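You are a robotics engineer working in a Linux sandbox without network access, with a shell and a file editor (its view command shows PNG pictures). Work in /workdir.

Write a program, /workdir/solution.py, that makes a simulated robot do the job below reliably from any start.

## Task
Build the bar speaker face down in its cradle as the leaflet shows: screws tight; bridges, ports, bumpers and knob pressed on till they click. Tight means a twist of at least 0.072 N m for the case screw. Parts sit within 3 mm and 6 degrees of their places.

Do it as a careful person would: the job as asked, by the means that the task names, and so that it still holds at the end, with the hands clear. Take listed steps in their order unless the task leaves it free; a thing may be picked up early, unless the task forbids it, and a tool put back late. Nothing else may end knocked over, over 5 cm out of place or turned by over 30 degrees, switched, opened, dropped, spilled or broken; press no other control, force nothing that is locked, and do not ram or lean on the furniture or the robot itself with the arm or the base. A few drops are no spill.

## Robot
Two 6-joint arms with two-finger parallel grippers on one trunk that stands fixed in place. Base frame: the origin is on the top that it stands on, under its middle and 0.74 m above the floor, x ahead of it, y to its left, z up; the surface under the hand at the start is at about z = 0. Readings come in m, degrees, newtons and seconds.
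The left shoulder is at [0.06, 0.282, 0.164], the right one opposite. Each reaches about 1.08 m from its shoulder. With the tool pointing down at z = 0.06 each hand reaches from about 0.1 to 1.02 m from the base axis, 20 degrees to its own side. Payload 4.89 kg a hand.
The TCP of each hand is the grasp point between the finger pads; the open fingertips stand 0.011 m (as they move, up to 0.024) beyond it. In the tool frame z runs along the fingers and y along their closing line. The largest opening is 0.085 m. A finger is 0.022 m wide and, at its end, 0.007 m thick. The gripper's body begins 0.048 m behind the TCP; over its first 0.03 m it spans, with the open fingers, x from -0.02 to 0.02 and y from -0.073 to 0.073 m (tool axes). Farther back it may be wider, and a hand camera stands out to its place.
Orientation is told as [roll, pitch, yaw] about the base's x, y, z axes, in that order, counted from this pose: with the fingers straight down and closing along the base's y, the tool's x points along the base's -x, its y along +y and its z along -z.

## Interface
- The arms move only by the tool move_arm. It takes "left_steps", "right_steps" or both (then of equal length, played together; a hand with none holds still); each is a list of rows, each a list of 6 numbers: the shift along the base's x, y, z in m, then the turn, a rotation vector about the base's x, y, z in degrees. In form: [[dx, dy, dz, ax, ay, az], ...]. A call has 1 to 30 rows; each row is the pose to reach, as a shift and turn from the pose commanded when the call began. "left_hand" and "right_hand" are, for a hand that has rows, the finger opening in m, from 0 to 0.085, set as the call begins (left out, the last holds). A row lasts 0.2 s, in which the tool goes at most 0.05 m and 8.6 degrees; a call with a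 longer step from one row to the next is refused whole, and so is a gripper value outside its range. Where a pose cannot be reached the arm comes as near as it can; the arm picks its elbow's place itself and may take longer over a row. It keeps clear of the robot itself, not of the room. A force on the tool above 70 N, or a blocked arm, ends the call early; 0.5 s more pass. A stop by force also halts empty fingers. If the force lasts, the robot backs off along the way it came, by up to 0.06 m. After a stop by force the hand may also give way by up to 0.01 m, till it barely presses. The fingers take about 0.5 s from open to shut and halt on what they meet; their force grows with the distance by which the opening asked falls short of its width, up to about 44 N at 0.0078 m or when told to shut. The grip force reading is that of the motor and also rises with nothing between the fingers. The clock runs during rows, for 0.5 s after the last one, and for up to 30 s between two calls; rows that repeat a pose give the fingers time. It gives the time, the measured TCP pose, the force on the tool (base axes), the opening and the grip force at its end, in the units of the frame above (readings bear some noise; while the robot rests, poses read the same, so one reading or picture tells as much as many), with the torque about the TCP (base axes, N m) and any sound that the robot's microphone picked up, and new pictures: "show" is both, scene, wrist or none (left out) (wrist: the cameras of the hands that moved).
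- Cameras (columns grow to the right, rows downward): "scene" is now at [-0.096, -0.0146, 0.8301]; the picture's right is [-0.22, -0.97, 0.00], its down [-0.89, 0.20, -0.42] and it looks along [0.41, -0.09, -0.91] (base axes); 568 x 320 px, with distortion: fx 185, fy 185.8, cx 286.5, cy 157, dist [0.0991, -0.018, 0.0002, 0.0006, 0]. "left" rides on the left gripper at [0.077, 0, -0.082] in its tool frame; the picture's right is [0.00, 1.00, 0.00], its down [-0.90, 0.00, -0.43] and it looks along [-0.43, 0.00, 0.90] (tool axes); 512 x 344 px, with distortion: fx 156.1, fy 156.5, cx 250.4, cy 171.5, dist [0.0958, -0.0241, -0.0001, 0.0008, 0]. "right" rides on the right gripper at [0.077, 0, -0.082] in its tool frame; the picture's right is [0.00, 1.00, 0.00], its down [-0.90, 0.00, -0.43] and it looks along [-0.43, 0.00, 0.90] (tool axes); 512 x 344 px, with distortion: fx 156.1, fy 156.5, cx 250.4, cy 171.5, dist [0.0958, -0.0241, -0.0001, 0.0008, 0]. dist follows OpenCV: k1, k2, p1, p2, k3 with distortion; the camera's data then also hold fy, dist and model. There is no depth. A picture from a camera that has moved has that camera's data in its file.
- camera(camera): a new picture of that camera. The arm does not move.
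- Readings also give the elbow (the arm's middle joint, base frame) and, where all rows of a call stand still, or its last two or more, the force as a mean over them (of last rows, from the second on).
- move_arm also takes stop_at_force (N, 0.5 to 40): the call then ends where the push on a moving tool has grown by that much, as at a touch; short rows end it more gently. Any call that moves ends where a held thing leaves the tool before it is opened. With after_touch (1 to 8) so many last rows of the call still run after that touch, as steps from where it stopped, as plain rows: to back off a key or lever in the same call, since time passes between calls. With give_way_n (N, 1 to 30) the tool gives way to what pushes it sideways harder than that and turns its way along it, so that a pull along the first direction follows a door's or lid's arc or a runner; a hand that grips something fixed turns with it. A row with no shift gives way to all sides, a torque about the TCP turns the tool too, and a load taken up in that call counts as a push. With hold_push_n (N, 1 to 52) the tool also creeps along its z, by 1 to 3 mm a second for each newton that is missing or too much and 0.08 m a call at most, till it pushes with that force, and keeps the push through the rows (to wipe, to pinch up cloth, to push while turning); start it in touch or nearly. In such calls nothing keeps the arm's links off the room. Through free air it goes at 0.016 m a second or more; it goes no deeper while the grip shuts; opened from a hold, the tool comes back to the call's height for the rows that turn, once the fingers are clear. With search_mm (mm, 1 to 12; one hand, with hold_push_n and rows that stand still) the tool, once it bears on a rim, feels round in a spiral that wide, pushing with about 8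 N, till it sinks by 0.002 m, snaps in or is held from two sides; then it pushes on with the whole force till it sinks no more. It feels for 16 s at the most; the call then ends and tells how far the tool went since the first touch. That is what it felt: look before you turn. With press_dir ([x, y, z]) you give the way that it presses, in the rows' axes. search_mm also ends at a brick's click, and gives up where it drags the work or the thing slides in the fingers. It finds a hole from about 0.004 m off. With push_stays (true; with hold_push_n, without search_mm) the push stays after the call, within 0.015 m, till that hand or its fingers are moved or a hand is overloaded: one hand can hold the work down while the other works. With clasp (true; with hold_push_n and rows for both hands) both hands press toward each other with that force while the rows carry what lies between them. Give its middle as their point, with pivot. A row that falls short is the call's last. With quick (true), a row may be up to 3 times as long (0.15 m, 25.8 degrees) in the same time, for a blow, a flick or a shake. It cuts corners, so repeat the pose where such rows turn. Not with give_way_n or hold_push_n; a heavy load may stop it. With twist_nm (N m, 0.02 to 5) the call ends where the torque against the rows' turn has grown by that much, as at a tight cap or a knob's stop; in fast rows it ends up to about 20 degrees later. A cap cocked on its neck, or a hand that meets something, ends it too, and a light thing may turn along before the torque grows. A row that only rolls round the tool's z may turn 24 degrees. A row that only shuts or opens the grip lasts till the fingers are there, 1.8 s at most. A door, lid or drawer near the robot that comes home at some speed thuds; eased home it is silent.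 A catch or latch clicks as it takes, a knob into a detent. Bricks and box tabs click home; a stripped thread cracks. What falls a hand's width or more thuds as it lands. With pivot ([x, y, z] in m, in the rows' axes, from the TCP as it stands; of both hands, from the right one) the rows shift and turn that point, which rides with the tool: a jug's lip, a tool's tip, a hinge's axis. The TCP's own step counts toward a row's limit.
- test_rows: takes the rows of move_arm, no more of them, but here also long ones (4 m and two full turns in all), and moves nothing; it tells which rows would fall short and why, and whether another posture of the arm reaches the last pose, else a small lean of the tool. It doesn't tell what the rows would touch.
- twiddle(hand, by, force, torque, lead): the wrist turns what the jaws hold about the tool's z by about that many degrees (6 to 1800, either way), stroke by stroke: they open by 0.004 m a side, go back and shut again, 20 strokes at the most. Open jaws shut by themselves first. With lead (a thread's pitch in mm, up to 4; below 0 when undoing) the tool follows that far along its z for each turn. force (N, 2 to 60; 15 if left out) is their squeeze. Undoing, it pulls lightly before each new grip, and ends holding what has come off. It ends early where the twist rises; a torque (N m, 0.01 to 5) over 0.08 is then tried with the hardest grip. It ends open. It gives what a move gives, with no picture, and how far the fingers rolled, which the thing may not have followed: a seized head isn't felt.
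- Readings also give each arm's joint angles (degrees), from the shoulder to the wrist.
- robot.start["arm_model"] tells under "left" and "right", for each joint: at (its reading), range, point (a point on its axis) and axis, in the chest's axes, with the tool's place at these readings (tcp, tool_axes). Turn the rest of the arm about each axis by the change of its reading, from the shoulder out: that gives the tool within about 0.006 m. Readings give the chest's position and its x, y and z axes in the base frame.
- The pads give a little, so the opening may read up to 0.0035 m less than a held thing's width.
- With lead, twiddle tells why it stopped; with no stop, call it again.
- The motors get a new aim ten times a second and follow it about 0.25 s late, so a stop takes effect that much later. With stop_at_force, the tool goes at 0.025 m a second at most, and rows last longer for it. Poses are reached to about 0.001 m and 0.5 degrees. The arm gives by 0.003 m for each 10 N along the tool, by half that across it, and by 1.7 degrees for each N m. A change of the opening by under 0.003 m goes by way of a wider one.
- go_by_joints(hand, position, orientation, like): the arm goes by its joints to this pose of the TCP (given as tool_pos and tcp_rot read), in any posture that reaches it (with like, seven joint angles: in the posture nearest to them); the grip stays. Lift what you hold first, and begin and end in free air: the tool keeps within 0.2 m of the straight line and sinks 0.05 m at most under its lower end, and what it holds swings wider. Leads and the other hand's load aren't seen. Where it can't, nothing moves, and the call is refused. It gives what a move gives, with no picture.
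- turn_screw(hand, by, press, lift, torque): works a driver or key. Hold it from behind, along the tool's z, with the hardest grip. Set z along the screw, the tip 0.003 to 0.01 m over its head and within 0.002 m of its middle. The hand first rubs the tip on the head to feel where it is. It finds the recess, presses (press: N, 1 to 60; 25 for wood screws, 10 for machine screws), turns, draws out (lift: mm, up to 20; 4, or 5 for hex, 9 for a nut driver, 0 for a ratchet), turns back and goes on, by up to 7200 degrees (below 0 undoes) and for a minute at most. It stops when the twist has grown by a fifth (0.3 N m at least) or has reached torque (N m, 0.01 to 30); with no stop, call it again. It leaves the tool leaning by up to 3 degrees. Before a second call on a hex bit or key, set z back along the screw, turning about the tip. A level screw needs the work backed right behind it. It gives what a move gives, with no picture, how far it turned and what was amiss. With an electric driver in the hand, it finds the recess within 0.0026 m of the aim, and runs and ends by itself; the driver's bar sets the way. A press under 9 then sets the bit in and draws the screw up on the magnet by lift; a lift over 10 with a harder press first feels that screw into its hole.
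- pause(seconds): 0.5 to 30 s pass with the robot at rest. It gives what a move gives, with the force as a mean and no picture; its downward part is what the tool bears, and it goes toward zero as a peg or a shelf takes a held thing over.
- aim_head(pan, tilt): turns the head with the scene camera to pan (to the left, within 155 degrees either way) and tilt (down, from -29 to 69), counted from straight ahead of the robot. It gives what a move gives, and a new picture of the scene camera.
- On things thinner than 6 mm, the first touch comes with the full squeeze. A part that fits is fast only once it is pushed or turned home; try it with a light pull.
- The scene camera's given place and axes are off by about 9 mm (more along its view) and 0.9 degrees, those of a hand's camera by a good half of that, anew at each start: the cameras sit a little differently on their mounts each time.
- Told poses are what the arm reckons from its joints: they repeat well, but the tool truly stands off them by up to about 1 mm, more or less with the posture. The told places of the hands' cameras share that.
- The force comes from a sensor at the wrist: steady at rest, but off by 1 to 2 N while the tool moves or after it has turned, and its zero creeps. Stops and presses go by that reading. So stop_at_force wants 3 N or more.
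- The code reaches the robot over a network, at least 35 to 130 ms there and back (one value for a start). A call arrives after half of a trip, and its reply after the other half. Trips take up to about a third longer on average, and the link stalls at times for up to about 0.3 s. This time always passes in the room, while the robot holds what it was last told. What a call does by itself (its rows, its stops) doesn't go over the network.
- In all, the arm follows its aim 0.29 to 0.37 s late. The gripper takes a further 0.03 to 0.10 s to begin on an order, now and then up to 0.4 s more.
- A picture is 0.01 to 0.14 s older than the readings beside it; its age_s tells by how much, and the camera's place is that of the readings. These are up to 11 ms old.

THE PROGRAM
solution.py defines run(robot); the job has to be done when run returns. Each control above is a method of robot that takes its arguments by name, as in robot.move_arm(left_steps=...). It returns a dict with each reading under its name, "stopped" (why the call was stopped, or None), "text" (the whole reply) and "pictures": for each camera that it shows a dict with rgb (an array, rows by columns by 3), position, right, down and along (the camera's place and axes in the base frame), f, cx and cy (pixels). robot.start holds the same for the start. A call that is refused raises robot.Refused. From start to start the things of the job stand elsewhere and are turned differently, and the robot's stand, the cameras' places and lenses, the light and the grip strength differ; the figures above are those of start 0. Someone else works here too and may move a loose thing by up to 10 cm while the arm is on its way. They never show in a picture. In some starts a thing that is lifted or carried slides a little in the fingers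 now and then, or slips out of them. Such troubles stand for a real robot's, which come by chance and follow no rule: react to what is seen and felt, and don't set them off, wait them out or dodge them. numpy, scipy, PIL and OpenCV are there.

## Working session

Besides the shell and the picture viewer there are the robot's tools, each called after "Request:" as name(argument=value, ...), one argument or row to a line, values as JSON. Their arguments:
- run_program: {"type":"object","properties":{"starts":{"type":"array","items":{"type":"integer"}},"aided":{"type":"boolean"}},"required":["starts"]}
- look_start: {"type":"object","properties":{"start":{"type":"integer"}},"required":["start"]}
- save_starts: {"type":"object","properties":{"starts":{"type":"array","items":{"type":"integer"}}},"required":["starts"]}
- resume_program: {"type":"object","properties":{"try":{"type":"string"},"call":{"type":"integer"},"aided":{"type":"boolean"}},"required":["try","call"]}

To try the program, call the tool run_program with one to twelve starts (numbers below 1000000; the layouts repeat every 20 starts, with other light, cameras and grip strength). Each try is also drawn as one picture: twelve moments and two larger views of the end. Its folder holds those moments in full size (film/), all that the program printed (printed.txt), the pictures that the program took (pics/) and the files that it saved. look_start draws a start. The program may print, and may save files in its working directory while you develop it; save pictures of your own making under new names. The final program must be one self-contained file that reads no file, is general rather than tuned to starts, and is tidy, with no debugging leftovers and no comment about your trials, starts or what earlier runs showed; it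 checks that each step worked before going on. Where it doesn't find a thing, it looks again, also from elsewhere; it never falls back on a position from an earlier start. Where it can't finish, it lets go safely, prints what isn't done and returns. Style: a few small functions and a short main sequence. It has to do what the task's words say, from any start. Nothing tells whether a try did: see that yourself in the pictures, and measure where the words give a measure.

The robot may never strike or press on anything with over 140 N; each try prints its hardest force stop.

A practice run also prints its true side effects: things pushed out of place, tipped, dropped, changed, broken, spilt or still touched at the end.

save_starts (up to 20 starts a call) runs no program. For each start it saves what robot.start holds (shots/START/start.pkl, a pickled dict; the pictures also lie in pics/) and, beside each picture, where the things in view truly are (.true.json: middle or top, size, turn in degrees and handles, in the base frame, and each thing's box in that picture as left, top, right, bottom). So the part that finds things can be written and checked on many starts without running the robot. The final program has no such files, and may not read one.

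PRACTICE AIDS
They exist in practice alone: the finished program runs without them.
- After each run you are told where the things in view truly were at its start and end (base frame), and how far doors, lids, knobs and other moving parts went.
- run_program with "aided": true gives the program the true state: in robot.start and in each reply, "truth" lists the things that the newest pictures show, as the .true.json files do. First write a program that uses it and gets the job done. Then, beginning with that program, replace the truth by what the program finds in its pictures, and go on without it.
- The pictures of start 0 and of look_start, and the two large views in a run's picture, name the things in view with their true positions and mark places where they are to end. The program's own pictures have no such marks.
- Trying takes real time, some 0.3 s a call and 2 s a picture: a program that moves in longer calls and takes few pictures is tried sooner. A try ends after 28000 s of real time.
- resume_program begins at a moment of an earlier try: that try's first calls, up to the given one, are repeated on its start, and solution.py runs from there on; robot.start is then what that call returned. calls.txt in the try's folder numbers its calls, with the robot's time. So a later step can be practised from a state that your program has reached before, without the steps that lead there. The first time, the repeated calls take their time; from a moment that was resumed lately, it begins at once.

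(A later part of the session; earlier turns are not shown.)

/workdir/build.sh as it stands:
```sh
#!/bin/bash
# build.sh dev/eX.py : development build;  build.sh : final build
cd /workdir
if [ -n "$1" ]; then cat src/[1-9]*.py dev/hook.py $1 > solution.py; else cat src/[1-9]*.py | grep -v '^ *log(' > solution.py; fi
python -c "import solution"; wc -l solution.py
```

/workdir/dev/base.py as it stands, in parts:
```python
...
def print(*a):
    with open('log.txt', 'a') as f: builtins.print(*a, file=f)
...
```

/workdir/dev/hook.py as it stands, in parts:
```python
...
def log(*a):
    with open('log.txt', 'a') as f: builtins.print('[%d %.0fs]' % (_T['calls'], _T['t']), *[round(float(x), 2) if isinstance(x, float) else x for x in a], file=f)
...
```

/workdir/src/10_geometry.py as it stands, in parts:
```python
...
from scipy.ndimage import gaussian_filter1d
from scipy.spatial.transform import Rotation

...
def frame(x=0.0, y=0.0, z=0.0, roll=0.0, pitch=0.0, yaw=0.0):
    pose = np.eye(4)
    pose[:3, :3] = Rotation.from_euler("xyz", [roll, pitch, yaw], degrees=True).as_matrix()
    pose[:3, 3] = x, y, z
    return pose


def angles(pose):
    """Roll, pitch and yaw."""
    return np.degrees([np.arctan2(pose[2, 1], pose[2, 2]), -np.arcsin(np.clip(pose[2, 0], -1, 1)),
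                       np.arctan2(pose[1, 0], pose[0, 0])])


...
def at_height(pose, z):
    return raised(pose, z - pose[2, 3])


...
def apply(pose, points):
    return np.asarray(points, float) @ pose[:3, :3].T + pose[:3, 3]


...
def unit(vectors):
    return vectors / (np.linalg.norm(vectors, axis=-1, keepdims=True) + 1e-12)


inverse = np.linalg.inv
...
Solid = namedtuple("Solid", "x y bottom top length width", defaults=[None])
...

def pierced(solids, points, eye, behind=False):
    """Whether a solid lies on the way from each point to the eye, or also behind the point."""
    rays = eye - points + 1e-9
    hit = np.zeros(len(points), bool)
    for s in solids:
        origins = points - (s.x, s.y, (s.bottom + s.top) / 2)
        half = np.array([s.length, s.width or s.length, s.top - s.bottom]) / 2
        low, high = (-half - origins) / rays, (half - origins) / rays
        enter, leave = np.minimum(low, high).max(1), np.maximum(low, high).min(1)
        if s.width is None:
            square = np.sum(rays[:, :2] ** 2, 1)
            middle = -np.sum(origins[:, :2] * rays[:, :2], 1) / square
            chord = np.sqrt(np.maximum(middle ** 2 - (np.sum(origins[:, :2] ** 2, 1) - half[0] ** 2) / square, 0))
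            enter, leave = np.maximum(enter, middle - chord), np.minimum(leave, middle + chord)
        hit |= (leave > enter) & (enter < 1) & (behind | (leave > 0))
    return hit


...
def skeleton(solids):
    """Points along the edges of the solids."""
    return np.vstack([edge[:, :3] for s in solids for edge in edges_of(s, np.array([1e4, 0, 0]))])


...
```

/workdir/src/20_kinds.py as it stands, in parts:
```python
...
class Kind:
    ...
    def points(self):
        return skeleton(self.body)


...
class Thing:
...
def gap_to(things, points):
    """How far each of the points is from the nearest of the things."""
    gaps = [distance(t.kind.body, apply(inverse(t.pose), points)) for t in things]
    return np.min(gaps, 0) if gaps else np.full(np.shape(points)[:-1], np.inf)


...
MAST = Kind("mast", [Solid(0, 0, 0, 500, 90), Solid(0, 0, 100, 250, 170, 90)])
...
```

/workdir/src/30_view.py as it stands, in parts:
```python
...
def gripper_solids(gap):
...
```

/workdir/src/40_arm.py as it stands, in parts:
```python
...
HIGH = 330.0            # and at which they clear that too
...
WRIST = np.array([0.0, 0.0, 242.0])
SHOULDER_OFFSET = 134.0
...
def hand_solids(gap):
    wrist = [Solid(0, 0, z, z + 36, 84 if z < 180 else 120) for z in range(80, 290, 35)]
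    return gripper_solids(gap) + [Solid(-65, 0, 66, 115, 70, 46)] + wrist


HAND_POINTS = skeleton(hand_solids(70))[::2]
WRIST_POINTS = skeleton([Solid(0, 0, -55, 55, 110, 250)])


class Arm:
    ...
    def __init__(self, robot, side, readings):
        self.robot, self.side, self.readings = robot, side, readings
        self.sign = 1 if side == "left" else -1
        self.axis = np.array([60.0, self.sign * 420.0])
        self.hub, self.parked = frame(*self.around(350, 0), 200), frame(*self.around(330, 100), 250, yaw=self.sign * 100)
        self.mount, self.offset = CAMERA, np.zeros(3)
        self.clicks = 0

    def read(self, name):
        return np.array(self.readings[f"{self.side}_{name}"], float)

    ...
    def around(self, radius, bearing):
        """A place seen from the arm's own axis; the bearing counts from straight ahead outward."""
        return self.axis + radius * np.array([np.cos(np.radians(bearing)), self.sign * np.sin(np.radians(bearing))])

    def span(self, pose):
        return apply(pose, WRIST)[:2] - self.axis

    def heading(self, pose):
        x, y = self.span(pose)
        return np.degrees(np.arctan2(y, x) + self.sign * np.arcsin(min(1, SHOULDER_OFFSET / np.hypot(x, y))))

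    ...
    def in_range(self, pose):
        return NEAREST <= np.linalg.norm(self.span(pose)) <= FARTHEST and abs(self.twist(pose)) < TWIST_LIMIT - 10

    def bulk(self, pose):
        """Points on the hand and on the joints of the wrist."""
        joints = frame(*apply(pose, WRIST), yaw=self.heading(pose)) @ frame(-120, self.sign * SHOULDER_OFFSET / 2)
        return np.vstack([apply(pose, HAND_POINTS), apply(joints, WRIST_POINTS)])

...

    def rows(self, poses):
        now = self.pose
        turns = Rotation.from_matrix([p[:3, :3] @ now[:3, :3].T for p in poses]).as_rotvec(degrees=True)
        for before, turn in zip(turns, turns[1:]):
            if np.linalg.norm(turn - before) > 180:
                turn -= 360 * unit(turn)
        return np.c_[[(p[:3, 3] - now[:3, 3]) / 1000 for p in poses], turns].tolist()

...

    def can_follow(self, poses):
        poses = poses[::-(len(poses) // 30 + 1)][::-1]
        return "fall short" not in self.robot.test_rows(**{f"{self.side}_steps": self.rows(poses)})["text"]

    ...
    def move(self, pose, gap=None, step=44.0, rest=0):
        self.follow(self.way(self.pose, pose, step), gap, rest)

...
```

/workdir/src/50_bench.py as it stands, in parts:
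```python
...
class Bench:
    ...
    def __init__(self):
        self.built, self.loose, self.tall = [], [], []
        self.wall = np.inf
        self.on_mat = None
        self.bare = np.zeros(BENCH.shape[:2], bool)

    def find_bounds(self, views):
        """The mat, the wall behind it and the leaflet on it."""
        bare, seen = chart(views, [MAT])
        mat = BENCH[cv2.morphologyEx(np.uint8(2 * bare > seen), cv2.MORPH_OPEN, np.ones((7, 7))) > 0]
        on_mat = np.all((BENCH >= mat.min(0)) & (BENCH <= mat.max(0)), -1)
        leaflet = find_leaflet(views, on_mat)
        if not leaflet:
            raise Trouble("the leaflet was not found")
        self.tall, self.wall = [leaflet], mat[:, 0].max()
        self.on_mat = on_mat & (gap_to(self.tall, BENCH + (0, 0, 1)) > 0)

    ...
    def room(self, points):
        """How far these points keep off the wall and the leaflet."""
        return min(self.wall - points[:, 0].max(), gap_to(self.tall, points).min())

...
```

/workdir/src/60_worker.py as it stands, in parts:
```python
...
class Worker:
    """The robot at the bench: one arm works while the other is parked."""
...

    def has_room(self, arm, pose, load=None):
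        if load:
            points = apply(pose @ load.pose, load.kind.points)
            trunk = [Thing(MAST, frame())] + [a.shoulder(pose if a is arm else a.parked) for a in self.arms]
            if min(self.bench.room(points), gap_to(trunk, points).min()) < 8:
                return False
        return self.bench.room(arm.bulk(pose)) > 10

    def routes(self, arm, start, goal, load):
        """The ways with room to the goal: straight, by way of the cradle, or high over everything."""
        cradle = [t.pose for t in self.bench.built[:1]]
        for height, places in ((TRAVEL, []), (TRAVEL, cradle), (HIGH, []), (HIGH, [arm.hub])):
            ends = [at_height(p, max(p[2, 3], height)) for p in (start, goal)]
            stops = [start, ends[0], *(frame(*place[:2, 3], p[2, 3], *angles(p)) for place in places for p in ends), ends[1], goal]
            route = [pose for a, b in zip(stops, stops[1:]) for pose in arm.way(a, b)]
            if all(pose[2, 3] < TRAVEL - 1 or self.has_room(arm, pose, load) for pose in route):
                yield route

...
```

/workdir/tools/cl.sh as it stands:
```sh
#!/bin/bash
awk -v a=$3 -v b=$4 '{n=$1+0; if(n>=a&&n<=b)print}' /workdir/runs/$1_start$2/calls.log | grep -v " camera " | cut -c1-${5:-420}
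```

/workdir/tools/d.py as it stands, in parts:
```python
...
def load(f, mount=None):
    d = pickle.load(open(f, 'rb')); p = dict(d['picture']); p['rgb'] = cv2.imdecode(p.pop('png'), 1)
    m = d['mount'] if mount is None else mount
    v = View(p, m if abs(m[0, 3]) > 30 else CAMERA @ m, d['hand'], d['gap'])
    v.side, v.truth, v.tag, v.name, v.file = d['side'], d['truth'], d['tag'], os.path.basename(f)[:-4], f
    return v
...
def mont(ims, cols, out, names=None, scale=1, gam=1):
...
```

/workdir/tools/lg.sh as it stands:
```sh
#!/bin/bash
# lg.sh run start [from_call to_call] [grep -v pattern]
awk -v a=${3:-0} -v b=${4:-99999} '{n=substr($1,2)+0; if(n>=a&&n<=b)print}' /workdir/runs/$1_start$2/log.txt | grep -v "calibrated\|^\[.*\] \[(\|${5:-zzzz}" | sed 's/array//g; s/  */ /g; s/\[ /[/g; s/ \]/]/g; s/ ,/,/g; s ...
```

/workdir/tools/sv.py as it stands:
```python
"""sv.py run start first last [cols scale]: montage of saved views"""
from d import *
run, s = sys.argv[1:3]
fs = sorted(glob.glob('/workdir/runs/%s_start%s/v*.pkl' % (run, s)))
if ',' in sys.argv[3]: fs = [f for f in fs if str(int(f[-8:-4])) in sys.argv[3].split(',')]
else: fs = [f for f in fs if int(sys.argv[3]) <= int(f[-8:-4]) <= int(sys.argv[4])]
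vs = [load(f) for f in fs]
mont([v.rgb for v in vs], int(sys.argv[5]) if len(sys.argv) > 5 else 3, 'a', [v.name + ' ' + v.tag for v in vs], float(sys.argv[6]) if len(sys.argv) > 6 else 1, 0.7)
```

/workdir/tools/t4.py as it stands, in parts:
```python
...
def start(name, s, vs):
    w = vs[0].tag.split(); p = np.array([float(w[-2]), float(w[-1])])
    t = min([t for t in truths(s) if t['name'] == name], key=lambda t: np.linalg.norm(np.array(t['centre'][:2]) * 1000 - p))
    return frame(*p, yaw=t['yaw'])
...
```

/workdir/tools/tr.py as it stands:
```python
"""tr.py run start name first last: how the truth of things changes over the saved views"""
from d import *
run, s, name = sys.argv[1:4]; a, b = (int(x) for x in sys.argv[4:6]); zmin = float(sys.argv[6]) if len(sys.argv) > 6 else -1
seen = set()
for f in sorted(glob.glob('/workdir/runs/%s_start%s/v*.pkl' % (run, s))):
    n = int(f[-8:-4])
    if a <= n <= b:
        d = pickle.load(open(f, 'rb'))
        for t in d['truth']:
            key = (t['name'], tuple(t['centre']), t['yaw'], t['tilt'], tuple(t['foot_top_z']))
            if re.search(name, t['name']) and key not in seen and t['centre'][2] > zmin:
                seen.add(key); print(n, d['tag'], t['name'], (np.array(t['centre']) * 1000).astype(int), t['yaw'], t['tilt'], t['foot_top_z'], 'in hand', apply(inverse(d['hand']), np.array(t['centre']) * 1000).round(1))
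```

```bash
cd /workdir && tools/cl.sh 012 1 174 178 260; tools/cl.sh 012 1 387 391 260;  tools/cl.sh 012 1 410 413 260; tools/cl.sh 012 7 317 333 300; tools/lg.sh 012 7 324 333; cd tools; python sv.py 012 7 325 328 2 1.3; python tr.py 012 7 bumper 320 357
```

```text
174 234.9 l test_rows can_follow<travel {'steps': 14} left hand would fall short: row 9,10,11,12,13,14 (row 9: the arm would meet the other arm; short by 0.041 m and 4.0 degrees; no clear posture reaches the last pose from here; it does with the tool turned by
175 234.9 l test_rows can_follow<travel {'steps': 20} left hand would fall short: row 15,16,17,18,19,20 (row 15: the arm would meet the other arm; short by 0.038 m and 0.0 degrees; no clear posture reaches the last pose from here; it does with the tool turned 
176 234.9 l test_rows can_follow<travel {'steps': 22} left hand would fall short: row 9,10,11,12,13,14,15,16,17,18,19,20,21,22 (row 9: the arm would meet the other arm; short by 0.011 m and 1.0 degrees; no clear posture reaches the last pose from here; it does
177 234.9 l test_rows can_follow<travel {'steps': 26} left hand would fall short: row 20,21,22,23,24,25,26 (row 20: the arm would meet the other arm; short by 0.029 m and 0.0 degrees; no clear posture reaches the last pose from here; it does with the tool turn
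178 234.9 l test_rows can_follow<travel {'steps': 14} left hand would fall short: row 10,11,12,13,14 (row 10: the arm would meet the other arm; short by 0.039 m and 2.0 degrees; no clear posture reaches the last pose from here; it does with the tool turned by 
387 546.3 l test_rows can_follow<travel {'steps': 14} every row is in reach
388 550.2 l  travel<use {'steps': 15} [0.4101,0.4204,0.2]|[0.0,-0.1,-0.1]|F[-1.1,2.9,-4.1]|mean force: [-0.83,3.42,-3.91]|M[-0.43,-0.17,-0.09]|gap0.0604|G0.0
389 553.8 l  use<approach {'steps': 14} [0.0012,0.7448,0.2493]|[0.2,0.5,100.2]|F[-1.5,5.9,-7.9]|M[-0.88,-0.24,-0.18]|gap0.0604|G0.1
390 557.5 r  use<approach {'steps': 14} [0.4097,-0.42,0.1997]|[-0.3,0.0,-0.1]|F[0.0,-0.4,-0.4]|M[0.06,0.01,-0.01]|gap0.0852|G0.0
391 557.5 r test_rows can_follow<travel {'steps': 23} right hand would fall short: row 19,20,23 (row 19: the arm would meet the other arm; short by 0.012 m and 1.0 degrees; no clear posture reaches the last pose from here; it does with the tool turned by [-4.0
410 557.5 r test_rows can_follow<travel {'steps': 24} right hand would fall short: row 19,20,21,22,23,24 (row 19: the arm would meet the other arm; short by 0.049 m and 0.0 degrees; no clear posture reaches the last pose from here; it does with the tool turned
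411 557.5 r test_rows can_follow<travel {'steps': 23} right hand would fall short: row 19,20,23 (row 19: the arm would meet the other arm; short by 0.011 m and 0.0 degrees; no clear posture reaches the last pose from here; it does with the tool turned by [4.0,
412 557.5 r test_rows can_follow<travel {'steps': 27} right hand would fall short: row 23,24,27 (row 23: the arm would meet the other arm; short by 0.01 m and 0.0 degrees; no clear posture reaches the last pose from here; it does with the tool turned by [4.0,1
413 557.5 r test_rows can_follow<travel {'steps': 29} right hand would fall short: row 18,19,20,21,22,23,24,25,26,27,28,29 (row 18: the arm would meet the other arm; short by 0.005 m and 0.0 degrees; no clear posture reaches the last pose from here; it does wi
317 484.2 r test_rows can_follow<travel {'steps': 19} every row is in reach
318 489.2 r  travel<use {'steps': 20} [0.4094,-0.4201,0.2001]|[0.1,0.0,-0.2]|F[1.3,1.5,-4.2]|mean force: [1.04,0.26,-4.03]|M[-0.18,0.13,0.04]|gap0.0148|G0.0
319 492.8 r  use<approach {'steps': 14} [0.0027,-0.7448,0.2501]|[-0.1,0.0,-99.7]|F[1.4,1.9,-6.8]|M[-0.21,0.1,0.08]|gap0.0148|G0.1
320 497.3 l  use<approach {'steps': 14} [0.4101,0.4199,0.2]|[-0.1,0.0,0.1]|F[1.1,0.7,-1.3]|M[-0.06,0.1,0.01]|gap0.0122|G0.0
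321 497.3 l test_rows can_follow<travel {'steps': 17} left hand would fall short: row 16 (row 16: the arm would meet the robot's body; short by 0.032 m and 0.0 degrees; another posture of the arm reaches the last pose)
322 497.3 l test_rows can_follow<travel {'steps': 19} every row is in reach
323 504.7 l  travel<approach {'steps': 30, 'hand': 0.07} [0.2594,0.4663,0.1252]|[-0.5,32.2,84.3]|F[-1.3,1.0,-0.9]|M[-0.14,-0.16,0.14]|gap0.0695|G0.0
324 507.4 l  travel<approach {'steps': 5, 'hand': 0.07} [0.2127,0.5512,0.1247]|[0.6,31.8,84.7]|F[-1.3,1.2,-1.0]|mean force: [-1.45,1.44,-0.98]|M[-0.18,-0.16,0.17]|gap0.0695|G0.0
326 509.0 l  pick_up<fetch {'steps': 3} [0.2103,0.5166,0.0751]|[-0.2,32.1,84.3]|F[-1.1,1.5,-0.9]|M[-0.21,-0.13,0.17]|gap0.0695|G0.0
328 510.5 l  grip<pick_up {'steps': 2, 'hand': 0.034} [0.2103,0.5165,0.0751]|[-0.2,32.1,84.3]|F[-0.9,1.6,-0.9]|mean force: [-1.2,1.51,-0.83]|M[-0.21,-0.1,0.15]|gap0.0335|G0.1
329 512.1 l  touch<pick_up {'steps': 9, 'stop_at_force': 4} [0.2095,0.5164,0.0636]|[-0.2,32.1,84.3]|F[0.0,-0.2,0.3]|M[0.07,0.0,-0.02]|gap0.0335|G0.0|left hand out of reach,approached as far as the arm can: row 4 (row 4: the arm would meet the robot's body; short by 0.007 m and 0.0 degrees)
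330 513.3 l  touch<pick_up {'steps': 12, 'stop_at_force': 4} [0.2096,0.5164,0.0637]|[-0.2,32.1,84.3]|F[0.0,-0.1,0.0]|M[0.0,0.01,0.0]|gap0.0335|G0.1|left hand out of reach,approached as far as the arm can: row 2 (row 2: the arm would meet the robot's body; short by 0.006 m and 0.0 degrees)
331 514.7 l  grip<pick_up {'steps': 2, 'hand': 0.011} [0.2096,0.5164,0.0636]|[-0.2,32.1,84.3]|F[0.0,-0.3,0.1]|mean force: [-0.02,-0.14,-0.01]|M[0.03,0.0,-0.01]|gap0.0108|G0.0
332 516.1 l  grip<pick_up {'steps': 2, 'hand': 0.034} [0.2095,0.5164,0.0636]|[-0.2,32.1,84.3]|F[-0.1,-0.2,0.2]|mean force: [-0.02,-0.12,-0.03]|M[0.03,-0.01,0.0]|gap0.0335|G0.0
333 517.4 l  run<<module> {'steps': 2} [0.2098,0.5158,0.1246]|[-0.2,32.0,84.3]|F[-0.5,0.2,-0.6]|M[-0.1,-0.07,0.03]|gap0.0335|G0.0
[324 507s] hold bumper [208.54 510.27] left cost 25.9 [0. 32. 84.5]
[325 507s] seen bumper [-0.2 0.39 0.] sup 1.00 48
[327 509s] seen bumper [-0.23 0.11 -0.] sup 1.00 51
[331 515s] gripped 10.8 [-17.64 -0.29 29.26] [-0.09 0.1 -0.17]
[332 516s] TROUBLE the bumper was missed
[333 517s] ===== bumper 1
325 still_there rubber bumper [413 396   6] 42.0 0 [0.0, 0.012] in hand [ -53.4 -216.2 -170.5]
```

View /workdir/v/a.png

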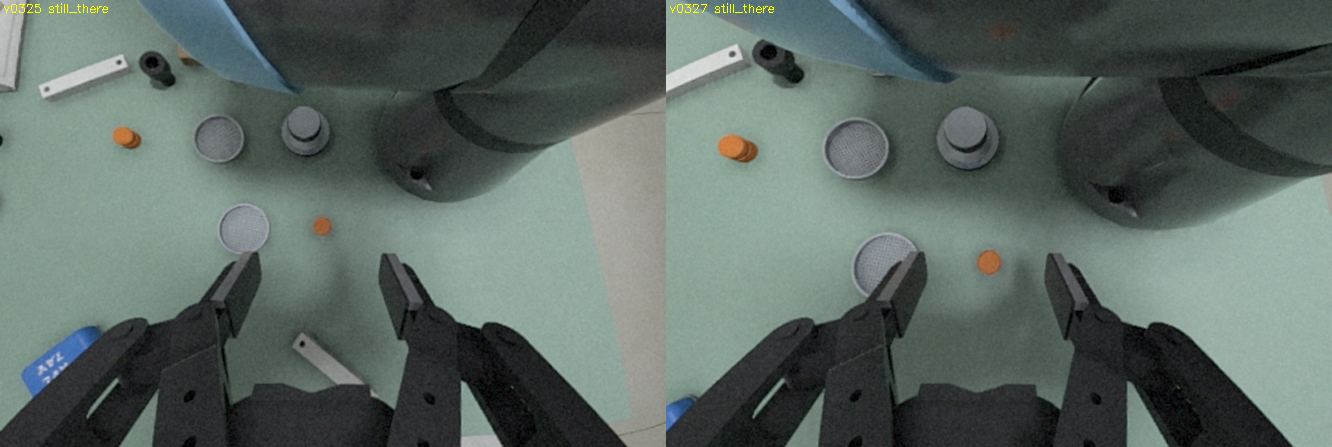

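```bash
cd /workdir/tools && python - <<'E'
from d import *
ims=[pickle.load(open('/workdir/shots/%d/start.pkl'%s,'rb'))['pictures']['scene']['rgb'] for s in range(20)]
mont(ims,4,'a',list(range(20)),0.62)
E
grep -B2 "left the tool" ../runs/012_start0/calls.log ../runs/011_start[04]/calls.log | cut -c1-260
```

```text
../runs/012_start0/calls.log-388 548.8 l camera look<pick_up  taken
../runs/012_start0/calls.log-389 548.8 l test_rows can_follow<travel {'steps': 29} every row is in reach
../runs/012_start0/calls.log:390 553.1 l  travel<carry {'steps': 29} [0.336,0.3495,0.1257]|[0.2,-18.3,83.9]|F[1.6,0.7,-1.1]|M[0.0,0.25,0.09]|gap0.0111|G0.0|hardest press of base,trunk or arm so far: 103 N|stops so far: 3,the hardest at 103 N|stopped in row 17 
--
../runs/012_start0/calls.log-462 635.4 r camera look<pick_up  taken
../runs/012_start0/calls.log-463 635.4 r test_rows can_follow<travel {'steps': 17} every row is in reach
../runs/012_start0/calls.log:464 638.2 r  travel<carry {'steps': 17} [0.3807,-0.1781,0.1243]|[-0.1,0.2,37.1]|F[-2.3,-1.3,1.8]|M[0.17,-0.35,-0.03]|gap0.0111|G0.1|heard: thud|hardest press of base,trunk or arm so far: 103 N|stops so far: 3,the hardest at 103 N|s
--
../runs/011_start0/calls.log-212 275.0 r camera look<pick_up  taken
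../runs/011_start0/calls.log-213 275.0 r test_rows can_follow<travel {'steps': 18} every row is in reach
../runs/011_start0/calls.log:214 281.9 r  travel<carry {'steps': 30} [0.3318,-0.1904,0.1246]|[0.0,20.0,14.0]|F[6.7,4.7,-5.3]|M[-0.64,1.18,0.13]|gap0.0076|G0.1|hardest press of base,trunk or arm so far: 62 N|stops so far: 1|stopped in row 30 (right hand): the h
--
../runs/011_start4/calls.log-153 215.7 l camera look<pick_up  taken
../runs/011_start4/calls.log-154 215.7 l test_rows can_follow<travel {'steps': 17} every row is in reach
../runs/011_start4/calls.log:155 217.0 l  travel<carry {'steps': 17} [0.2142,0.5814,0.0544]|[0.1,19.6,84.0]|F[0.5,0.6,0.2]|M[-0.03,0.07,-0.02]|gap0.0469|G0.0|stopped in row 3 (left hand): the held thing left the tool; the commanded pose is now the measured one
```

View /workdir/v/a.png

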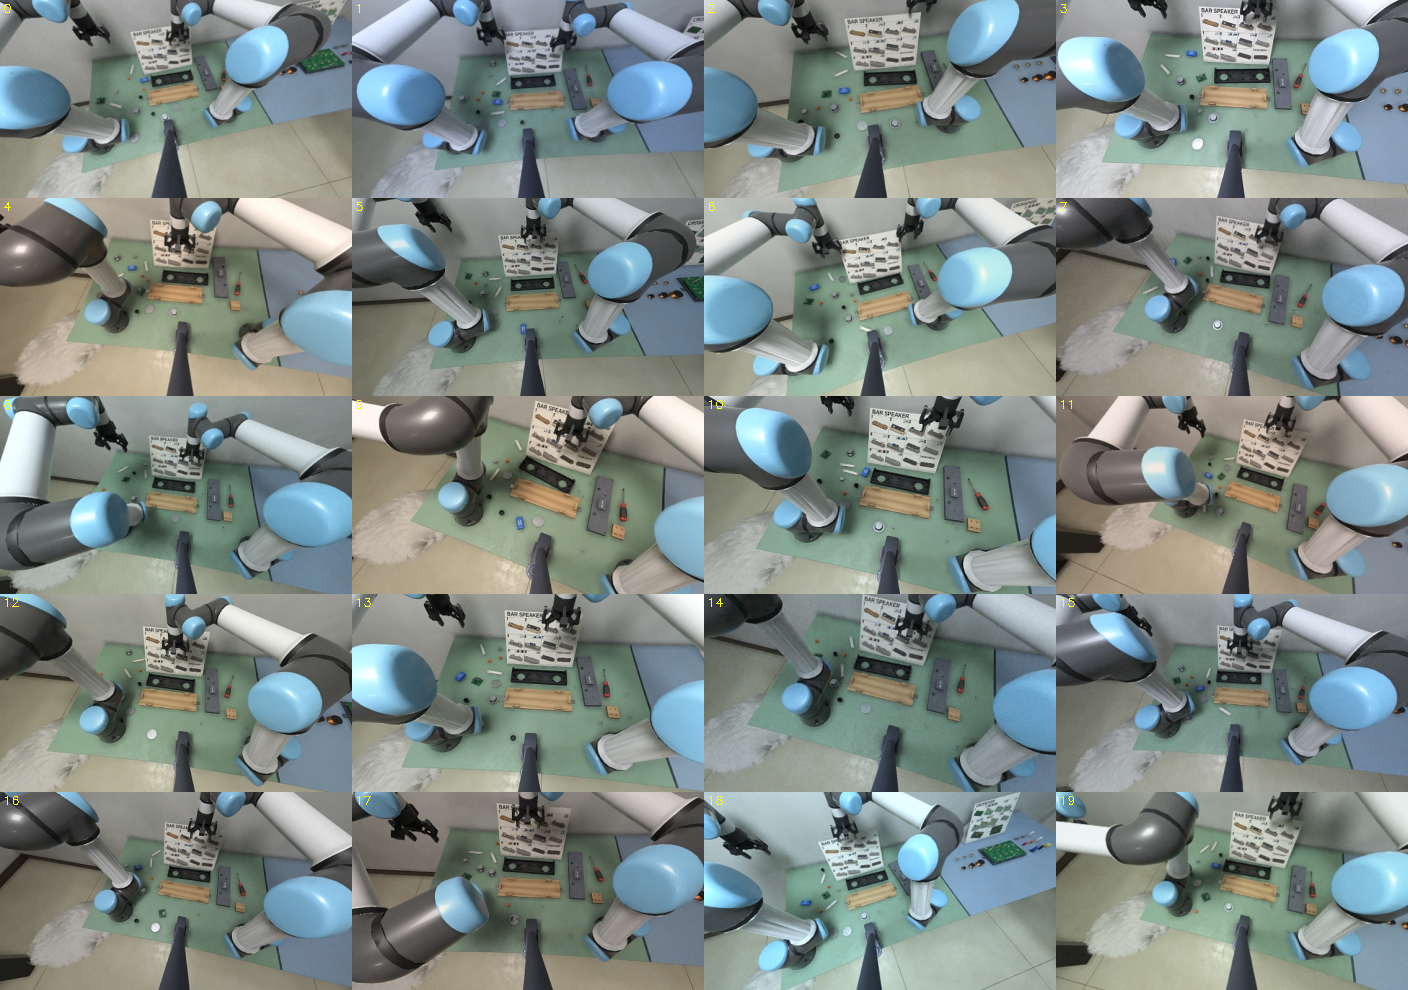

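```bash
cd /workdir && tools/lg.sh 012 0 375 480 "seen\|gripped\|at seat" | head -40; cd tools; python tr.py 012 0 "board" 380 490; grep -A3 "^464 " ../runs/012_start0/calls.log | cut -c1-500
```

```text
[377 533s] TROUBLE the sound board is not where it was
[378 534s] ===== sound board 1
[380 540s] hold sound board [262.88 484.71] left cost 85.3 [0. -18. 177.48]
[388 549s] in hand ([0.01 0.18 0.67 -0.44 0.39] 0.96 45)
[390 553s] TROUBLE the left arm stopped: stopped in row 17 (left hand): the held thing left the tool; the commanded pose is now the measured one
[393 556s] ===== sound board 2
[393 556s] survey for sound board left
[438 603s] hold sound board [303.12 392.99] right cost 87.8 [0. -18. 106.86]
[446 612s] in hand ([-0.15 0.17 0.61 0.38 0.04] 0.95 44)
[452 625s] set aside [424.52 -227.85 -0.42]
[454 627s] hold sound board [424.52 -227.85] right cost 2.9 [0. -0. -0.37]
[462 635s] in hand ([-0.29 0.17 0.75 -1.81 -0.22] 0.93 46)
[464 638s] TROUBLE the right arm stopped: stopped in row 10 (right hand): the held thing left the tool; the commanded pose is now the measured one
[467 641s] ===== cell pack 0
[469 644s] hold cell pack [462.87 121.79] right cost 28.0 [0. 20. 100.22]
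[477 654s] in hand ([-0.66 -0.15 -0.37 0.09 0.07] 1.0 13)
381 still_there sound board [262 485  24] -3.0 0 [0.0, 0.048] in hand [-23.4   5.4 -98.7]
388 pick_up sound board [262 485  24] -2.0 0 [0.0, 0.048] in hand [-14.6   5.4  -3.4]
391 run sound board [302 393  24] -73.0 0 [0.0, 0.048] in hand [   5.8   39.  -109.2]
455 still_there sound board [ 424 -228   24] 180.0 0 [0.0, 0.048] in hand [ -13.9    5.4 -100.5]
462 pick_up sound board [ 424 -227   24] 180.0 0 [0.0, 0.049] in hand [-13.9   6.4  -6.9]
465 run sound board [ 443 -208   24] 173.0 0 [0.0, 0.048] in hand [  32.   -61.3 -100.3]
486 still_there sound board [ 445 -208   24] 173.0 0 [0.0, 0.048] in hand [  20.8   20.3 -101.5]
464 638.2 r  travel<carry {'steps': 17} [0.3807,-0.1781,0.1243]|[-0.1,0.2,37.1]|F[-2.3,-1.3,1.8]|M[0.17,-0.35,-0.03]|gap0.0111|G0.1|heard: thud|hardest press of base,trunk or arm so far: 103 N|stops so far: 3,the hardest at 103 N|stopped in row 10 (right hand): the held thing left the tool; the commanded pose is now the measured one
465 638.2 r camera look<run  taken
466 640.2 r  grip<run {'steps': 2, 'hand': 0.085} [0.3821,-0.1793,0.1243]|[-0.2,0.2,36.6]|F[-2.2,-0.7,1.2]|mean force: [-2.21,-0.83,1.29]|M[0.09,-0.33,0.01]|gap0.0853|G0.1|hardest press of base,trunk or arm so far: 103 N|stops so far: 3,the hardest at 103 N
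467 641.2 r  run<<module> {'steps': 1} [0.3819,-0.1792,0.1252]|[-0.2,0.2,36.6]|F[-2.3,-1.0,1.2]|M[0.15,-0.35,-0.01]|gap0.0853|G0.0|hardest press of base,trunk or arm so far: 103 N|stops so far: 3,the hardest at 103 N
```

```bash
cd /workdir && python - <<'E'
import re
p='src/40_arm.py'; s=open(p).read()
s=s.replace('''    wrist = [Solid(0, 0, z, z + 36, 84 if z < 180 else 120) for z in range(80, 290, 35)]
    return gripper_solids(gap) + [Solid(-65, 0, 66, 115, 70, 46)] + wrist


HAND_POINTS = skeleton(hand_solids(70))[::2]
WRIST_POINTS = skeleton([Solid(0, 0, -55, 55, 110, 250)])
''','''    return gripper_solids(gap) + [Solid(-65, 0, 66, 115, 70, 46)]


HAND_POINTS = skeleton(hand_solids(70) + [Solid(0, 0, 110, 140, 84), Solid(0, 0, 170, 200, 84)])[::3]
''')
a=s.index('    def bulk(self'); b=s.index('    def rows(self')
s=s[:a]+'''    def limbs(self, pose):
        """Balls (x, y, z, radius) along each link of the arm, from its foot to its wrist."""
        foot = frame(*self.axis, yaw=self.heading(pose)) @ np.diag([1, -self.sign, 1, 1])
        hand = inverse(foot) @ pose
        wrist = apply(hand, WRIST)
        x, _, z = wrist - 100 * unit(np.cross((0, 1, 0), hand[:3, 2]))
        reach = np.hypot(x, z - 164)
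        rise = np.arctan2(z - 164, x) + np.arccos(min(1, (425 ** 2 + reach ** 2 - 392 ** 2) / (2 * 425 * reach)))
        elbow = [(425 * np.cos(rise), y, 164 + 425 * np.sin(rise)) for y in (138, 7)]
        joints = apply(foot, [(0, 0, 0), (0, 0, 164), (0, 155, 164), *elbow, (x, 0, z), (x, SHOULDER_OFFSET, z), wrist])
        joints = np.c_[joints, (70, 60, 60, 55, 50, 48, 45, 45)]
        return np.linspace(joints[:-1], joints[1:], 9, axis=1)

'''+s[b:]
s=s.replace("frame(*self.around(330, 100), 250, yaw=self.sign * 100)","frame(*self.around(450, 100), 300, yaw=self.sign * 100)")
s=s.replace('''    def can_follow(self, poses):
        poses = poses[::-(len(poses) // 30 + 1)][::-1]
''','''    def can_follow(self, route, then):
        poses = route[::-(len(route) // (30 - len(then)) + 1)][::-1] + list(then)
''')
open(p,'w').write(s)
E
cat > dev/e11.py <<'E'

def run(robot):
    import os
    start = int(os.getcwd().split('start')[-1])
    worker = Worker(robot)
    for arm in worker.arms:
        for pose in (at_height(arm.pose, HIGH), at_height(arm.hub, HIGH), arm.parked):
            arm.move(pose)
        log(arm.limbs(arm.pose)[3, -1], arm.read('elbow'))
    rng = np.random.default_rng(start)
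    arm = worker.arms[start % 2]; other = worker.arms[1 - start % 2]
    arm.move(arm.hub)
    out = []
    centre = [arm.axis, other.axis, np.zeros(2)][start // 2]
    while len(out) < 250:
        a = rng.uniform(-2, 2); xy = centre + rng.uniform(70 if start > 3 else 110, 160 if start > 3 else 260) * np.array([np.cos(a), np.sin(a)])
        pose = frame(*xy, rng.choice([30, 30, 75, 125]), 0, rng.choice([0, 0, 0, 20, 32, 45, -18]), rng.uniform(-180, 180))
        if arm.in_range(pose):
            way = arm.way(arm.pose, at_height(pose, 200))
            way = way[len(way) // 2:len(way) // 2 + 1] + [pose]
            text = robot.test_rows(**{arm.side + '_steps': arm.rows(way)})['text']
            out.append((pose, text))
    pickle.dump(out, open('probe.pk', 'wb'))
E
./build.sh dev/e11.py
```

```text
1163 solution.py
```

Request:
run_program(
  starts=[1,2,4,5],
)

```text
start 1: the program ran to its end; ended at 40 s after 257 calls; force stops 0; side effects: none; picture: runs/013_start1/film.png
truly, at the start (base frame, m): front housing middle [0.447, -0.067, 0.022], turned -90.0 degrees; steel mesh disc middle [0.148, 0.169, 0.003], turned 139.0 degrees; bar driver middle [0.346, 0.443, 0.012], turned -96.0 degrees; steel mesh disc middle [0.132, 0.285, 0.003], turned -19.0 degrees; bar driver middle [0.657, 0.248, 0.012], turned 95.0 degrees; blue cell pack middle [0.298, 0.197, 0.01], turned 84.0 degrees; sound board middle [0.368, 0.212, 0.024], turned -11.0 degrees; rear shell middle [0.37, -0.37, 0.019], turned 0.0 degrees; driver bridge middle [0.473, 0.177, 0.004], turned 129.0 degrees; driver bridge middle [0.217, 0.196, 0.004], turned -85.0 degrees; case screw middle [0.318, -0.483, 0.01], turned -7.0 degrees; bass port middle [0.232,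 0.324, 0.011], turned 102.0 degrees; rubber bumper middle [0.384, 0.311, 0.006], turned 11.0 degrees; bass port middle [0.136, 0.031, 0.011], turned -107.0 degrees; rubber bumper middle [0.334, 0.338, 0.006], turned 109.0 degrees; ribbed knob middle [0.536, 0.263, 0.008], turned -14.0 degrees
truly, at the end (base frame, m): front housing middle [0.447, -0.067, 0.022], turned -90.0 degrees; steel mesh disc middle [0.148, 0.169, 0.003], turned 139.0 degrees; bar driver middle [0.346, 0.443, 0.012], turned -96.0 degrees; steel mesh disc middle [0.132, 0.285, 0.003], turned -19.0 degrees; bar driver middle [0.657, 0.248, 0.012], turned 95.0 degrees; blue cell pack middle [0.298, 0.197, 0.01], turned 84.0 degrees; sound board middle [0.368, 0.212, 0.024], turned -11.0 degrees; rear shell middle [0.37, -0.37, 0.019], turned 0.0 degrees; driver bridge middle [0.473, 0.177, 0.004], turned 129.0 degrees; driver bridge middle [0.217, 0.196, 0.004], turned -85.0 degrees; rubber bumper middle [0.384, 0.311, 0.006], turned 11.0 degrees; bass port middle [0.136, 0.031, 0.011], turned -107.0 degrees; rubber bumper middle [0.334, 0.338, 0.006], turned 109.0 degrees; ribbed knob middle [0.536, 0.263, 0.008], turned -14.0 degrees; medium coil middle [0.28, -0.975, 0.011], turned -90.0 degrees

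start 2: the program ran to its end; ended at 50 s after 257 calls; force stops 0; side effects: none; picture: runs/013_start2/film.png
truly, at the start (base frame, m): front housing middle [0.383, -0.15, 0.022], turned -97.0 degrees; steel mesh disc middle [0.106, 0.064, 0.003], turned -83.0 degrees; bar driver middle [0.086, -0.122, 0.012], turned 67.0 degrees; bar driver middle [0.239, 0.211, 0.012], turned -90.0 degrees; blue cell pack middle [0.342, 0.149, 0.01], turned -95.0 degrees; sound board middle [0.34, 0.259, 0.024], turned 174.0 degrees; rear shell middle [0.382, -0.446, 0.019], turned 180.0 degrees; driver bridge middle [0.629, 0.149, 0.004], turned -132.0 degrees; driver bridge middle [0.477, 0.161, 0.004], turned 110.0 degrees; bass port middle [0.183, 0.392, 0.011], turned -98.0 degrees; rubber bumper middle [0.255, 0.307, 0.006], turned 166.0 degrees; bass port middle [0.07, 0.2, 0.011], turned 37.0 degrees; rubber bumper middle [0.28, 0.118, 0.006], turned -142.0 degrees; ribbed knob middle [0.245, 0.38, 0.008], turned 32.0 degrees; leaflet middle [0.57, -0.141, 0.133], turned -93.0 degrees; cross screwdriver middle [0.343, -0.552, 0.015], turned 13.0 degrees
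truly, at the end (base frame, m): front housing middle [0.383, -0.15, 0.022], turned -97.0 degrees; steel mesh disc middle [0.106, 0.064, 0.003], turned -83.0 degrees; bar driver middle [0.086, -0.122, 0.012], turned 67.0 degrees; steel mesh disc middle [0.091, 0.297, 0.003], turned -134.0 degrees; bar driver middle [0.239, 0.211, 0.012], turned -90.0 degrees; blue cell pack middle [0.342, 0.149, 0.01], turned -95.0 degrees; sound board middle [0.34, 0.259, 0.024], turned 174.0 degrees; rear shell middle [0.382, -0.446, 0.019], turned 180.0 degrees; driver bridge middle [0.629, 0.149, 0.004], turned -132.0 degrees; driver bridge middle [0.477, 0.161, 0.004], turned 110.0 degrees; case screw middle [0.218, -0.373, 0.01], turned 47.0 degrees; bass port middle [0.183, 0.392, 0.011], turned -98.0 degrees; rubber bumper middle [0.255, 0.307, 0.006], turned 166.0 degrees; bass port middle [0.07, 0.2, 0.011], turned 37.0 degrees; rubber bumper middle [0.28, 0.118, 0.006], turned -142.0 degrees; ribbed knob middle [0.245, 0.38, 0.008], turned 32.0 degrees

start 4: the program ran to its end; ended at 32 s after 257 calls; force stops 0; side effects: none; picture: runs/013_start4/film.png
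truly, at the start (base frame, m): front housing middle [0.422, 0.013, 0.022], turned -90.0 degrees; steel mesh disc middle [0.157, 0.232, 0.003], turned 58.0 degrees; bar driver middle [0.15, 0.062, 0.012], turned -22.0 degrees; steel mesh disc middle [0.223, 0.581, 0.003], turned 87.0 degrees; bar driver middle [0.553, 0.564, 0.012], turned 63.0 degrees; blue cell pack middle [0.468, 0.424, 0.01], turned -81.0 degrees; sound board middle [0.282, 0.316, 0.024], turned -114.0 degrees; rear shell middle [0.46, -0.244, 0.019], turned -177.0 degrees; driver bridge middle [0.497, 0.321, 0.004], turned 19.0 degrees; driver bridge middle [0.38, 0.513, 0.004], turned 129.0 degrees; case screw middle [0.231, -0.151, 0.01], turned -74.0 degrees; case screw middle [0.226, -0.406, 0.01], turned 21.0 degrees; case screw middle [0.252, -0.235, 0.01], turned -77.0 degrees; bass port middle [0.13, 0.305, 0.011], turned 48.0 degrees; rubber bumper middle [0.378, 0.289, 0.006], turned 64.0 degrees; bass port middle [0.291, 0.531, 0.011], turned -99.0 degrees
truly, at the end (base frame, m): front housing middle [0.422, 0.013, 0.022], turned -90.0 degrees; steel mesh disc middle [0.157, 0.232, 0.003], turned 58.0 degrees; bar driver middle [0.15, 0.062, 0.012], turned -22.0 degrees; steel mesh disc middle [0.223, 0.581, 0.003], turned 87.0 degrees; bar driver middle [0.553, 0.564, 0.012], turned 63.0 degrees; blue cell pack middle [0.468, 0.424, 0.01], turned -81.0 degrees; sound board middle [0.282, 0.316, 0.024], turned -114.0 degrees; rear shell middle [0.46, -0.244, 0.019], turned -177.0 degrees; driver bridge middle [0.497, 0.321, 0.004], turned 19.0 degrees; driver bridge middle [0.38, 0.513, 0.004], turned 129.0 degrees; case screw middle [0.231, -0.151, 0.01], turned -74.0 degrees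; case screw middle [0.226, -0.406, 0.01], turned 21.0 degrees; case screw middle [0.252, -0.235, 0.01], turned -77.0 degrees; bass port middle [0.13, 0.305, 0.011], turned 48.0 degrees; rubber bumper middle [0.378, 0.289, 0.006], turned 64.0 degrees; bass port middle [0.291, 0.531, 0.011], turned -99.0 degrees

start 5: the program ran to its end; ended at 32 s after 257 calls; force stops 0; side effects: none; picture: runs/013_start5/film.png
truly, at the start (base frame, m): front housing middle [0.439, -0.038, 0.022], turned -90.0 degrees; steel mesh disc middle [0.132, 0.24, 0.003], turned -69.0 degrees; bar driver middle [0.575, 0.345, 0.012], turned 106.0 degrees; steel mesh disc middle [0.235, 0.242, 0.003], turned 115.0 degrees; bar driver middle [0.386, 0.339, 0.012], turned -46.0 degrees; blue cell pack middle [0.096, 0.044, 0.01], turned 1.0 degrees; sound board middle [0.556, 0.481, 0.024], turned 80.0 degrees; rear shell middle [0.472, -0.305, 0.019], turned 0.0 degrees; driver bridge middle [0.393, 0.228, 0.004], turned 156.0 degrees; driver bridge middle [0.515, 0.263, 0.004], turned -90.0 degrees; case screw middle [0.508, -0.237, 0.01], turned -115.0 degrees; bass port middle [0.31, 0.428, 0.011], turned -130.0 degrees; rubber bumper middle [0.485, 0.412, 0.006], turned 154.0 degrees; ribbed knob middle [0.468, 0.333, 0.008], turned 39.0 degrees; leaflet middle [0.629, -0.03, 0.133], turned -90.0 degrees
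truly, at the end (base frame, m): front housing middle [0.439, -0.038, 0.022], turned -90.0 degrees; steel mesh disc middle [0.132, 0.24, 0.003], turned -69.0 degrees; bar driver middle [0.575, 0.345, 0.012], turned 106.0 degrees; steel mesh disc middle [0.235, 0.242, 0.003], turned 115.0 degrees; bar driver middle [0.386, 0.339, 0.012], turned -46.0 degrees; blue cell pack middle [0.096, 0.044, 0.01], turned 1.0 degrees; sound board middle [0.556, 0.481, 0.024], turned 80.0 degrees; rear shell middle [0.472, -0.305, 0.019], turned 0.0 degrees; driver bridge middle [0.393, 0.228, 0.004], turned 156.0 degrees; driver bridge middle [0.515, 0.263, 0.004], turned -90.0 degrees; bass port middle [0.31, 0.428, 0.011], turned -130.0 degrees; rubber bumper middle [0.485, 0.412, 0.006], turned 154.0 degrees; ribbed knob middle [0.468, 0.333, 0.008], turned 39.0 degrees; medium coil middle [0.28, -0.925, 0.011], turned -90.0 degrees; large coil middle [0.28, -1.0, 0.014], turned -90.0 degrees
```

```bash
cd /workdir && cat runs/013_start1/log.txt; python - <<'E'
p='src/60_worker.py'; s=open(p).read()
a=s.index('    def has_room('); b=s.index('    def routes(')
s=s[:a]+'''    def room(self, arm, pose, load=None):
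        """How far arm, hand and load keep off the robot itself, the wall and the leaflet."""
        own, other = (a.limbs(pose if a is arm else a.parked) for a in sorted(self.arms, key=lambda a: a is not arm))
        hand = apply(pose, np.vstack([HAND_POINTS, apply(load.pose, load.kind.points[::3])]) if load else HAND_POINTS)
        hand = np.c_[hand, np.zeros(len(hand))]
        balls = np.vstack([hand, *own[4:]])
        return min(gap_between(hand, np.vstack(own[:3])), gap_between(balls, np.vstack(other[:5])),
                   np.min(self.bench.room(balls[:, :3]) - balls[:, 3]))

'''+s[b:]
open(p,'w').write(s)
p='src/50_bench.py'; s=open(p).read()
s=s.replace('''        """How far these points keep off the wall and the leaflet."""
        return min(self.wall - points[:, 0].max(), gap_to(self.tall, points).min())''','''        """How far each of the points is from the wall, the mast and the leaflet."""
        return np.minimum(self.wall - points[:, 0], gap_to(self.tall, points))''')
s=s.replace("self.built, self.loose, self.tall = [], [], []","self.built, self.loose, self.tall = [], [], [Thing(MAST, frame())]")
s=s.replace("self.tall, self.wall = [leaflet], mat","self.tall, self.wall = self.tall + [leaflet], mat")
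open(p,'w').write(s)
p='src/10_geometry.py'; s=open(p).read()
s=s.replace('''def pierced(''','''def gap_between(balls, others):
    """The least gap between two sets of balls, each a row of x, y, z and radius."""
    return np.min(cdist(balls[:, :3], others[:, :3]) - balls[:, 3:] - others[:, 3])


def pierced(''').replace("from scipy.spatial.transform","from scipy.spatial.distance import cdist\nfrom scipy.spatial.transform")
open(p,'w').write(s)
p='src/20_kinds.py'; s=open(p).read()
import re
s=re.sub(r'SHOULDER = Kind.*\n','',s)
open(p,'w').write(s)
E
cd tools; cat > t14.py <<'E'
from d import *
class R: start = {}
w = Worker(R)
for s in (1,2,4,5):
    arm = w.arms[s % 2]; out = pickle.load(open('/workdir/runs/013_start%d/probe.pk' % s, 'rb'))
    t0=time.time(); r = np.array([w.room(arm, p) for p, t in out]); print(s, 'ms', (time.time()-t0)*4)
    bad = np.array(['fall short' in t for p, t in out])
    edges = [-99,-20,-10,0,5,10,15,20,25,30,40,60,999]
    print(' '.join('%d:%d/%d' % (a, bad[(r>=a)&(r<b)].sum(), ((r>=a)&(r<b)).sum()) for a, b in zip(edges, edges[1:])))
    for i in np.argsort(-r*bad)[:4]:
        if bad[i]: print('  bad', r[i].round(), out[i][0][:3,3], angles(out[i][0])[1:], np.linalg.norm(arm.span(out[i][0])).round(), out[i][1][28:100])
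    for i in np.argsort(r+999*bad)[:4]: print('  ok', r[i].round(), out[i][0][:3,3], angles(out[i][0])[1:])
E
python t14.py
```

```text
[0 0s] [  93.04 -370.67  584.89   50.  ] [ 0.09 -0.37  0.58]
[0 0s] [ 93.18 370.75 584.89  50.  ] [0.09 0.37 0.58]
1 ms 0.38986778259277344
-99:2/5 -20:1/1 -10:5/8 0:2/5 5:3/9 10:2/5 15:5/10 20:4/7 25:1/11 30:3/19 40:1/44 60:2/126
  bad 110.0 [125.04 660.72  30.  ] [ 32.   -22.43] 265.0 row 2 (row 2: the arm would meet the robot's body; short by 0.005 m and 
  bad 60.0 [ 17.68 168.87  30.  ] [ 32.   160.89] 265.0 row 2 (row 2: the arm would meet the robot's body; short by 0.053 m and 
  bad 42.0 [ 34.94 672.43  30.  ] [  45.   -163.81] 279.0 row 2 (row 2: the arm would meet the robot's body; short by 0.218 m and 
  bad 40.0 [ 24.42 569.86  30.  ] [32.   73.47] 273.0 row 2 (row 2: the arm would meet the robot's body; short by 0.146 m and 
  ok -32.0 [ -8.59 204.68 125.  ] [ 45.   -73.08]
  ok -22.0 [ 87.45 222.64 125.  ] [  45.  -110.3]
  ok -22.0 [116.29 231.07  30.  ] [ 45.   -91.86]
  ok -8.0 [105.87 209.45  30.  ] [ 32.   -96.27]
2 ms 0.38970375061035156
-99:60/64 -20:12/19 -10:18/27 0:9/15 5:3/9 10:7/12 15:2/21 20:2/9 25:4/12 30:1/23 40:0/18 60:0/21
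  bad 34.0 [120.32 261.24  30.  ] [ -18.   -159.96] 719.0  row 2 (row 2: the arm would meet the robot's body; short by 0.007 m and
  bad 29.0 [ 54.04 292.22  75.  ] [-0.   77.33] 712.0  row 2 (row 2: the arm would meet the other arm; short by 0.008 m and 1.
  bad 28.0 [ 56.78 247.58  30.  ] [32.   16.94] 715.0  row 2 (row 2: the arm would meet the robot's body; short by 0.004 m and
  bad 27.0 [ 44.52 248.81  30.  ] [20.   16.47] 695.0  row 2 (row 2: the arm would meet the robot's body; short by 0.009 m and
  ok -52.0 [ 84.85 179.86  30.  ] [ 32.  -77.8]
  ok -30.0 [ 73.94 299.01  75.  ] [ 45.   -77.13]
  ok -25.0 [ 44.2  170.58  30.  ] [-0.   66.48]
  ok -24.0 [ 20.01 189.42  75.  ] [ 20.   156.31]
4 ms 0.39085865020751953
-99:86/157 -20:1/30 -10:2/19 0:1/10 5:0/3 10:0/11 15:1/2 20:0/4 25:0/7 30:0/5 40:0/2 60:0/0
  bad 16.0 [-4.57 98.61 30.  ] [45.   54.18] 658.0  row 2 (row 2: the arm would meet the robot's body; short by 0.039 m and
  bad 3.0 [24.02 98.97 30.  ] [32.   97.47] 648.0  row 2 (row 2: the arm would meet the robot's body; short by 0.116 m and
  ok -77.0 [107.41  85.3  125.  ] [-18.    -9.01]
  ok -77.0 [ 23.48 155.77  30.  ] [ 32.   -70.18]
  ok -67.0 [153.36   1.43  30.  ] [ 32.   155.36]
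  ok -65.0 [110.83  35.8   30.  ] [-18.   -16.94]
5 ms 0.39260101318359375
-99:118/177 -20:4/19 -10:0/22 0:1/7 5:0/5 10:0/2 15:0/3 20:0/2 25:0/3 30:0/7 40:0/3 60:0/0
  bad 3.0 [-27.48 -80.45  30.  ] [ 45.   -69.99] 662.0 row 2 (row 2: the arm would meet the robot's body; short by 0.165 m and 
  ok -76.0 [  -1.49 -158.85   75.  ] [  45.   -146.63]
  ok -74.0 [97.49 13.74 75.  ] [  20.   -161.84]
  ok -67.0 [ 55.34  75.27 125.  ] [ 32.   -98.68]
  ok -63.0 [-12.37 155.13 125.  ] [ 45.   -75.44]
```

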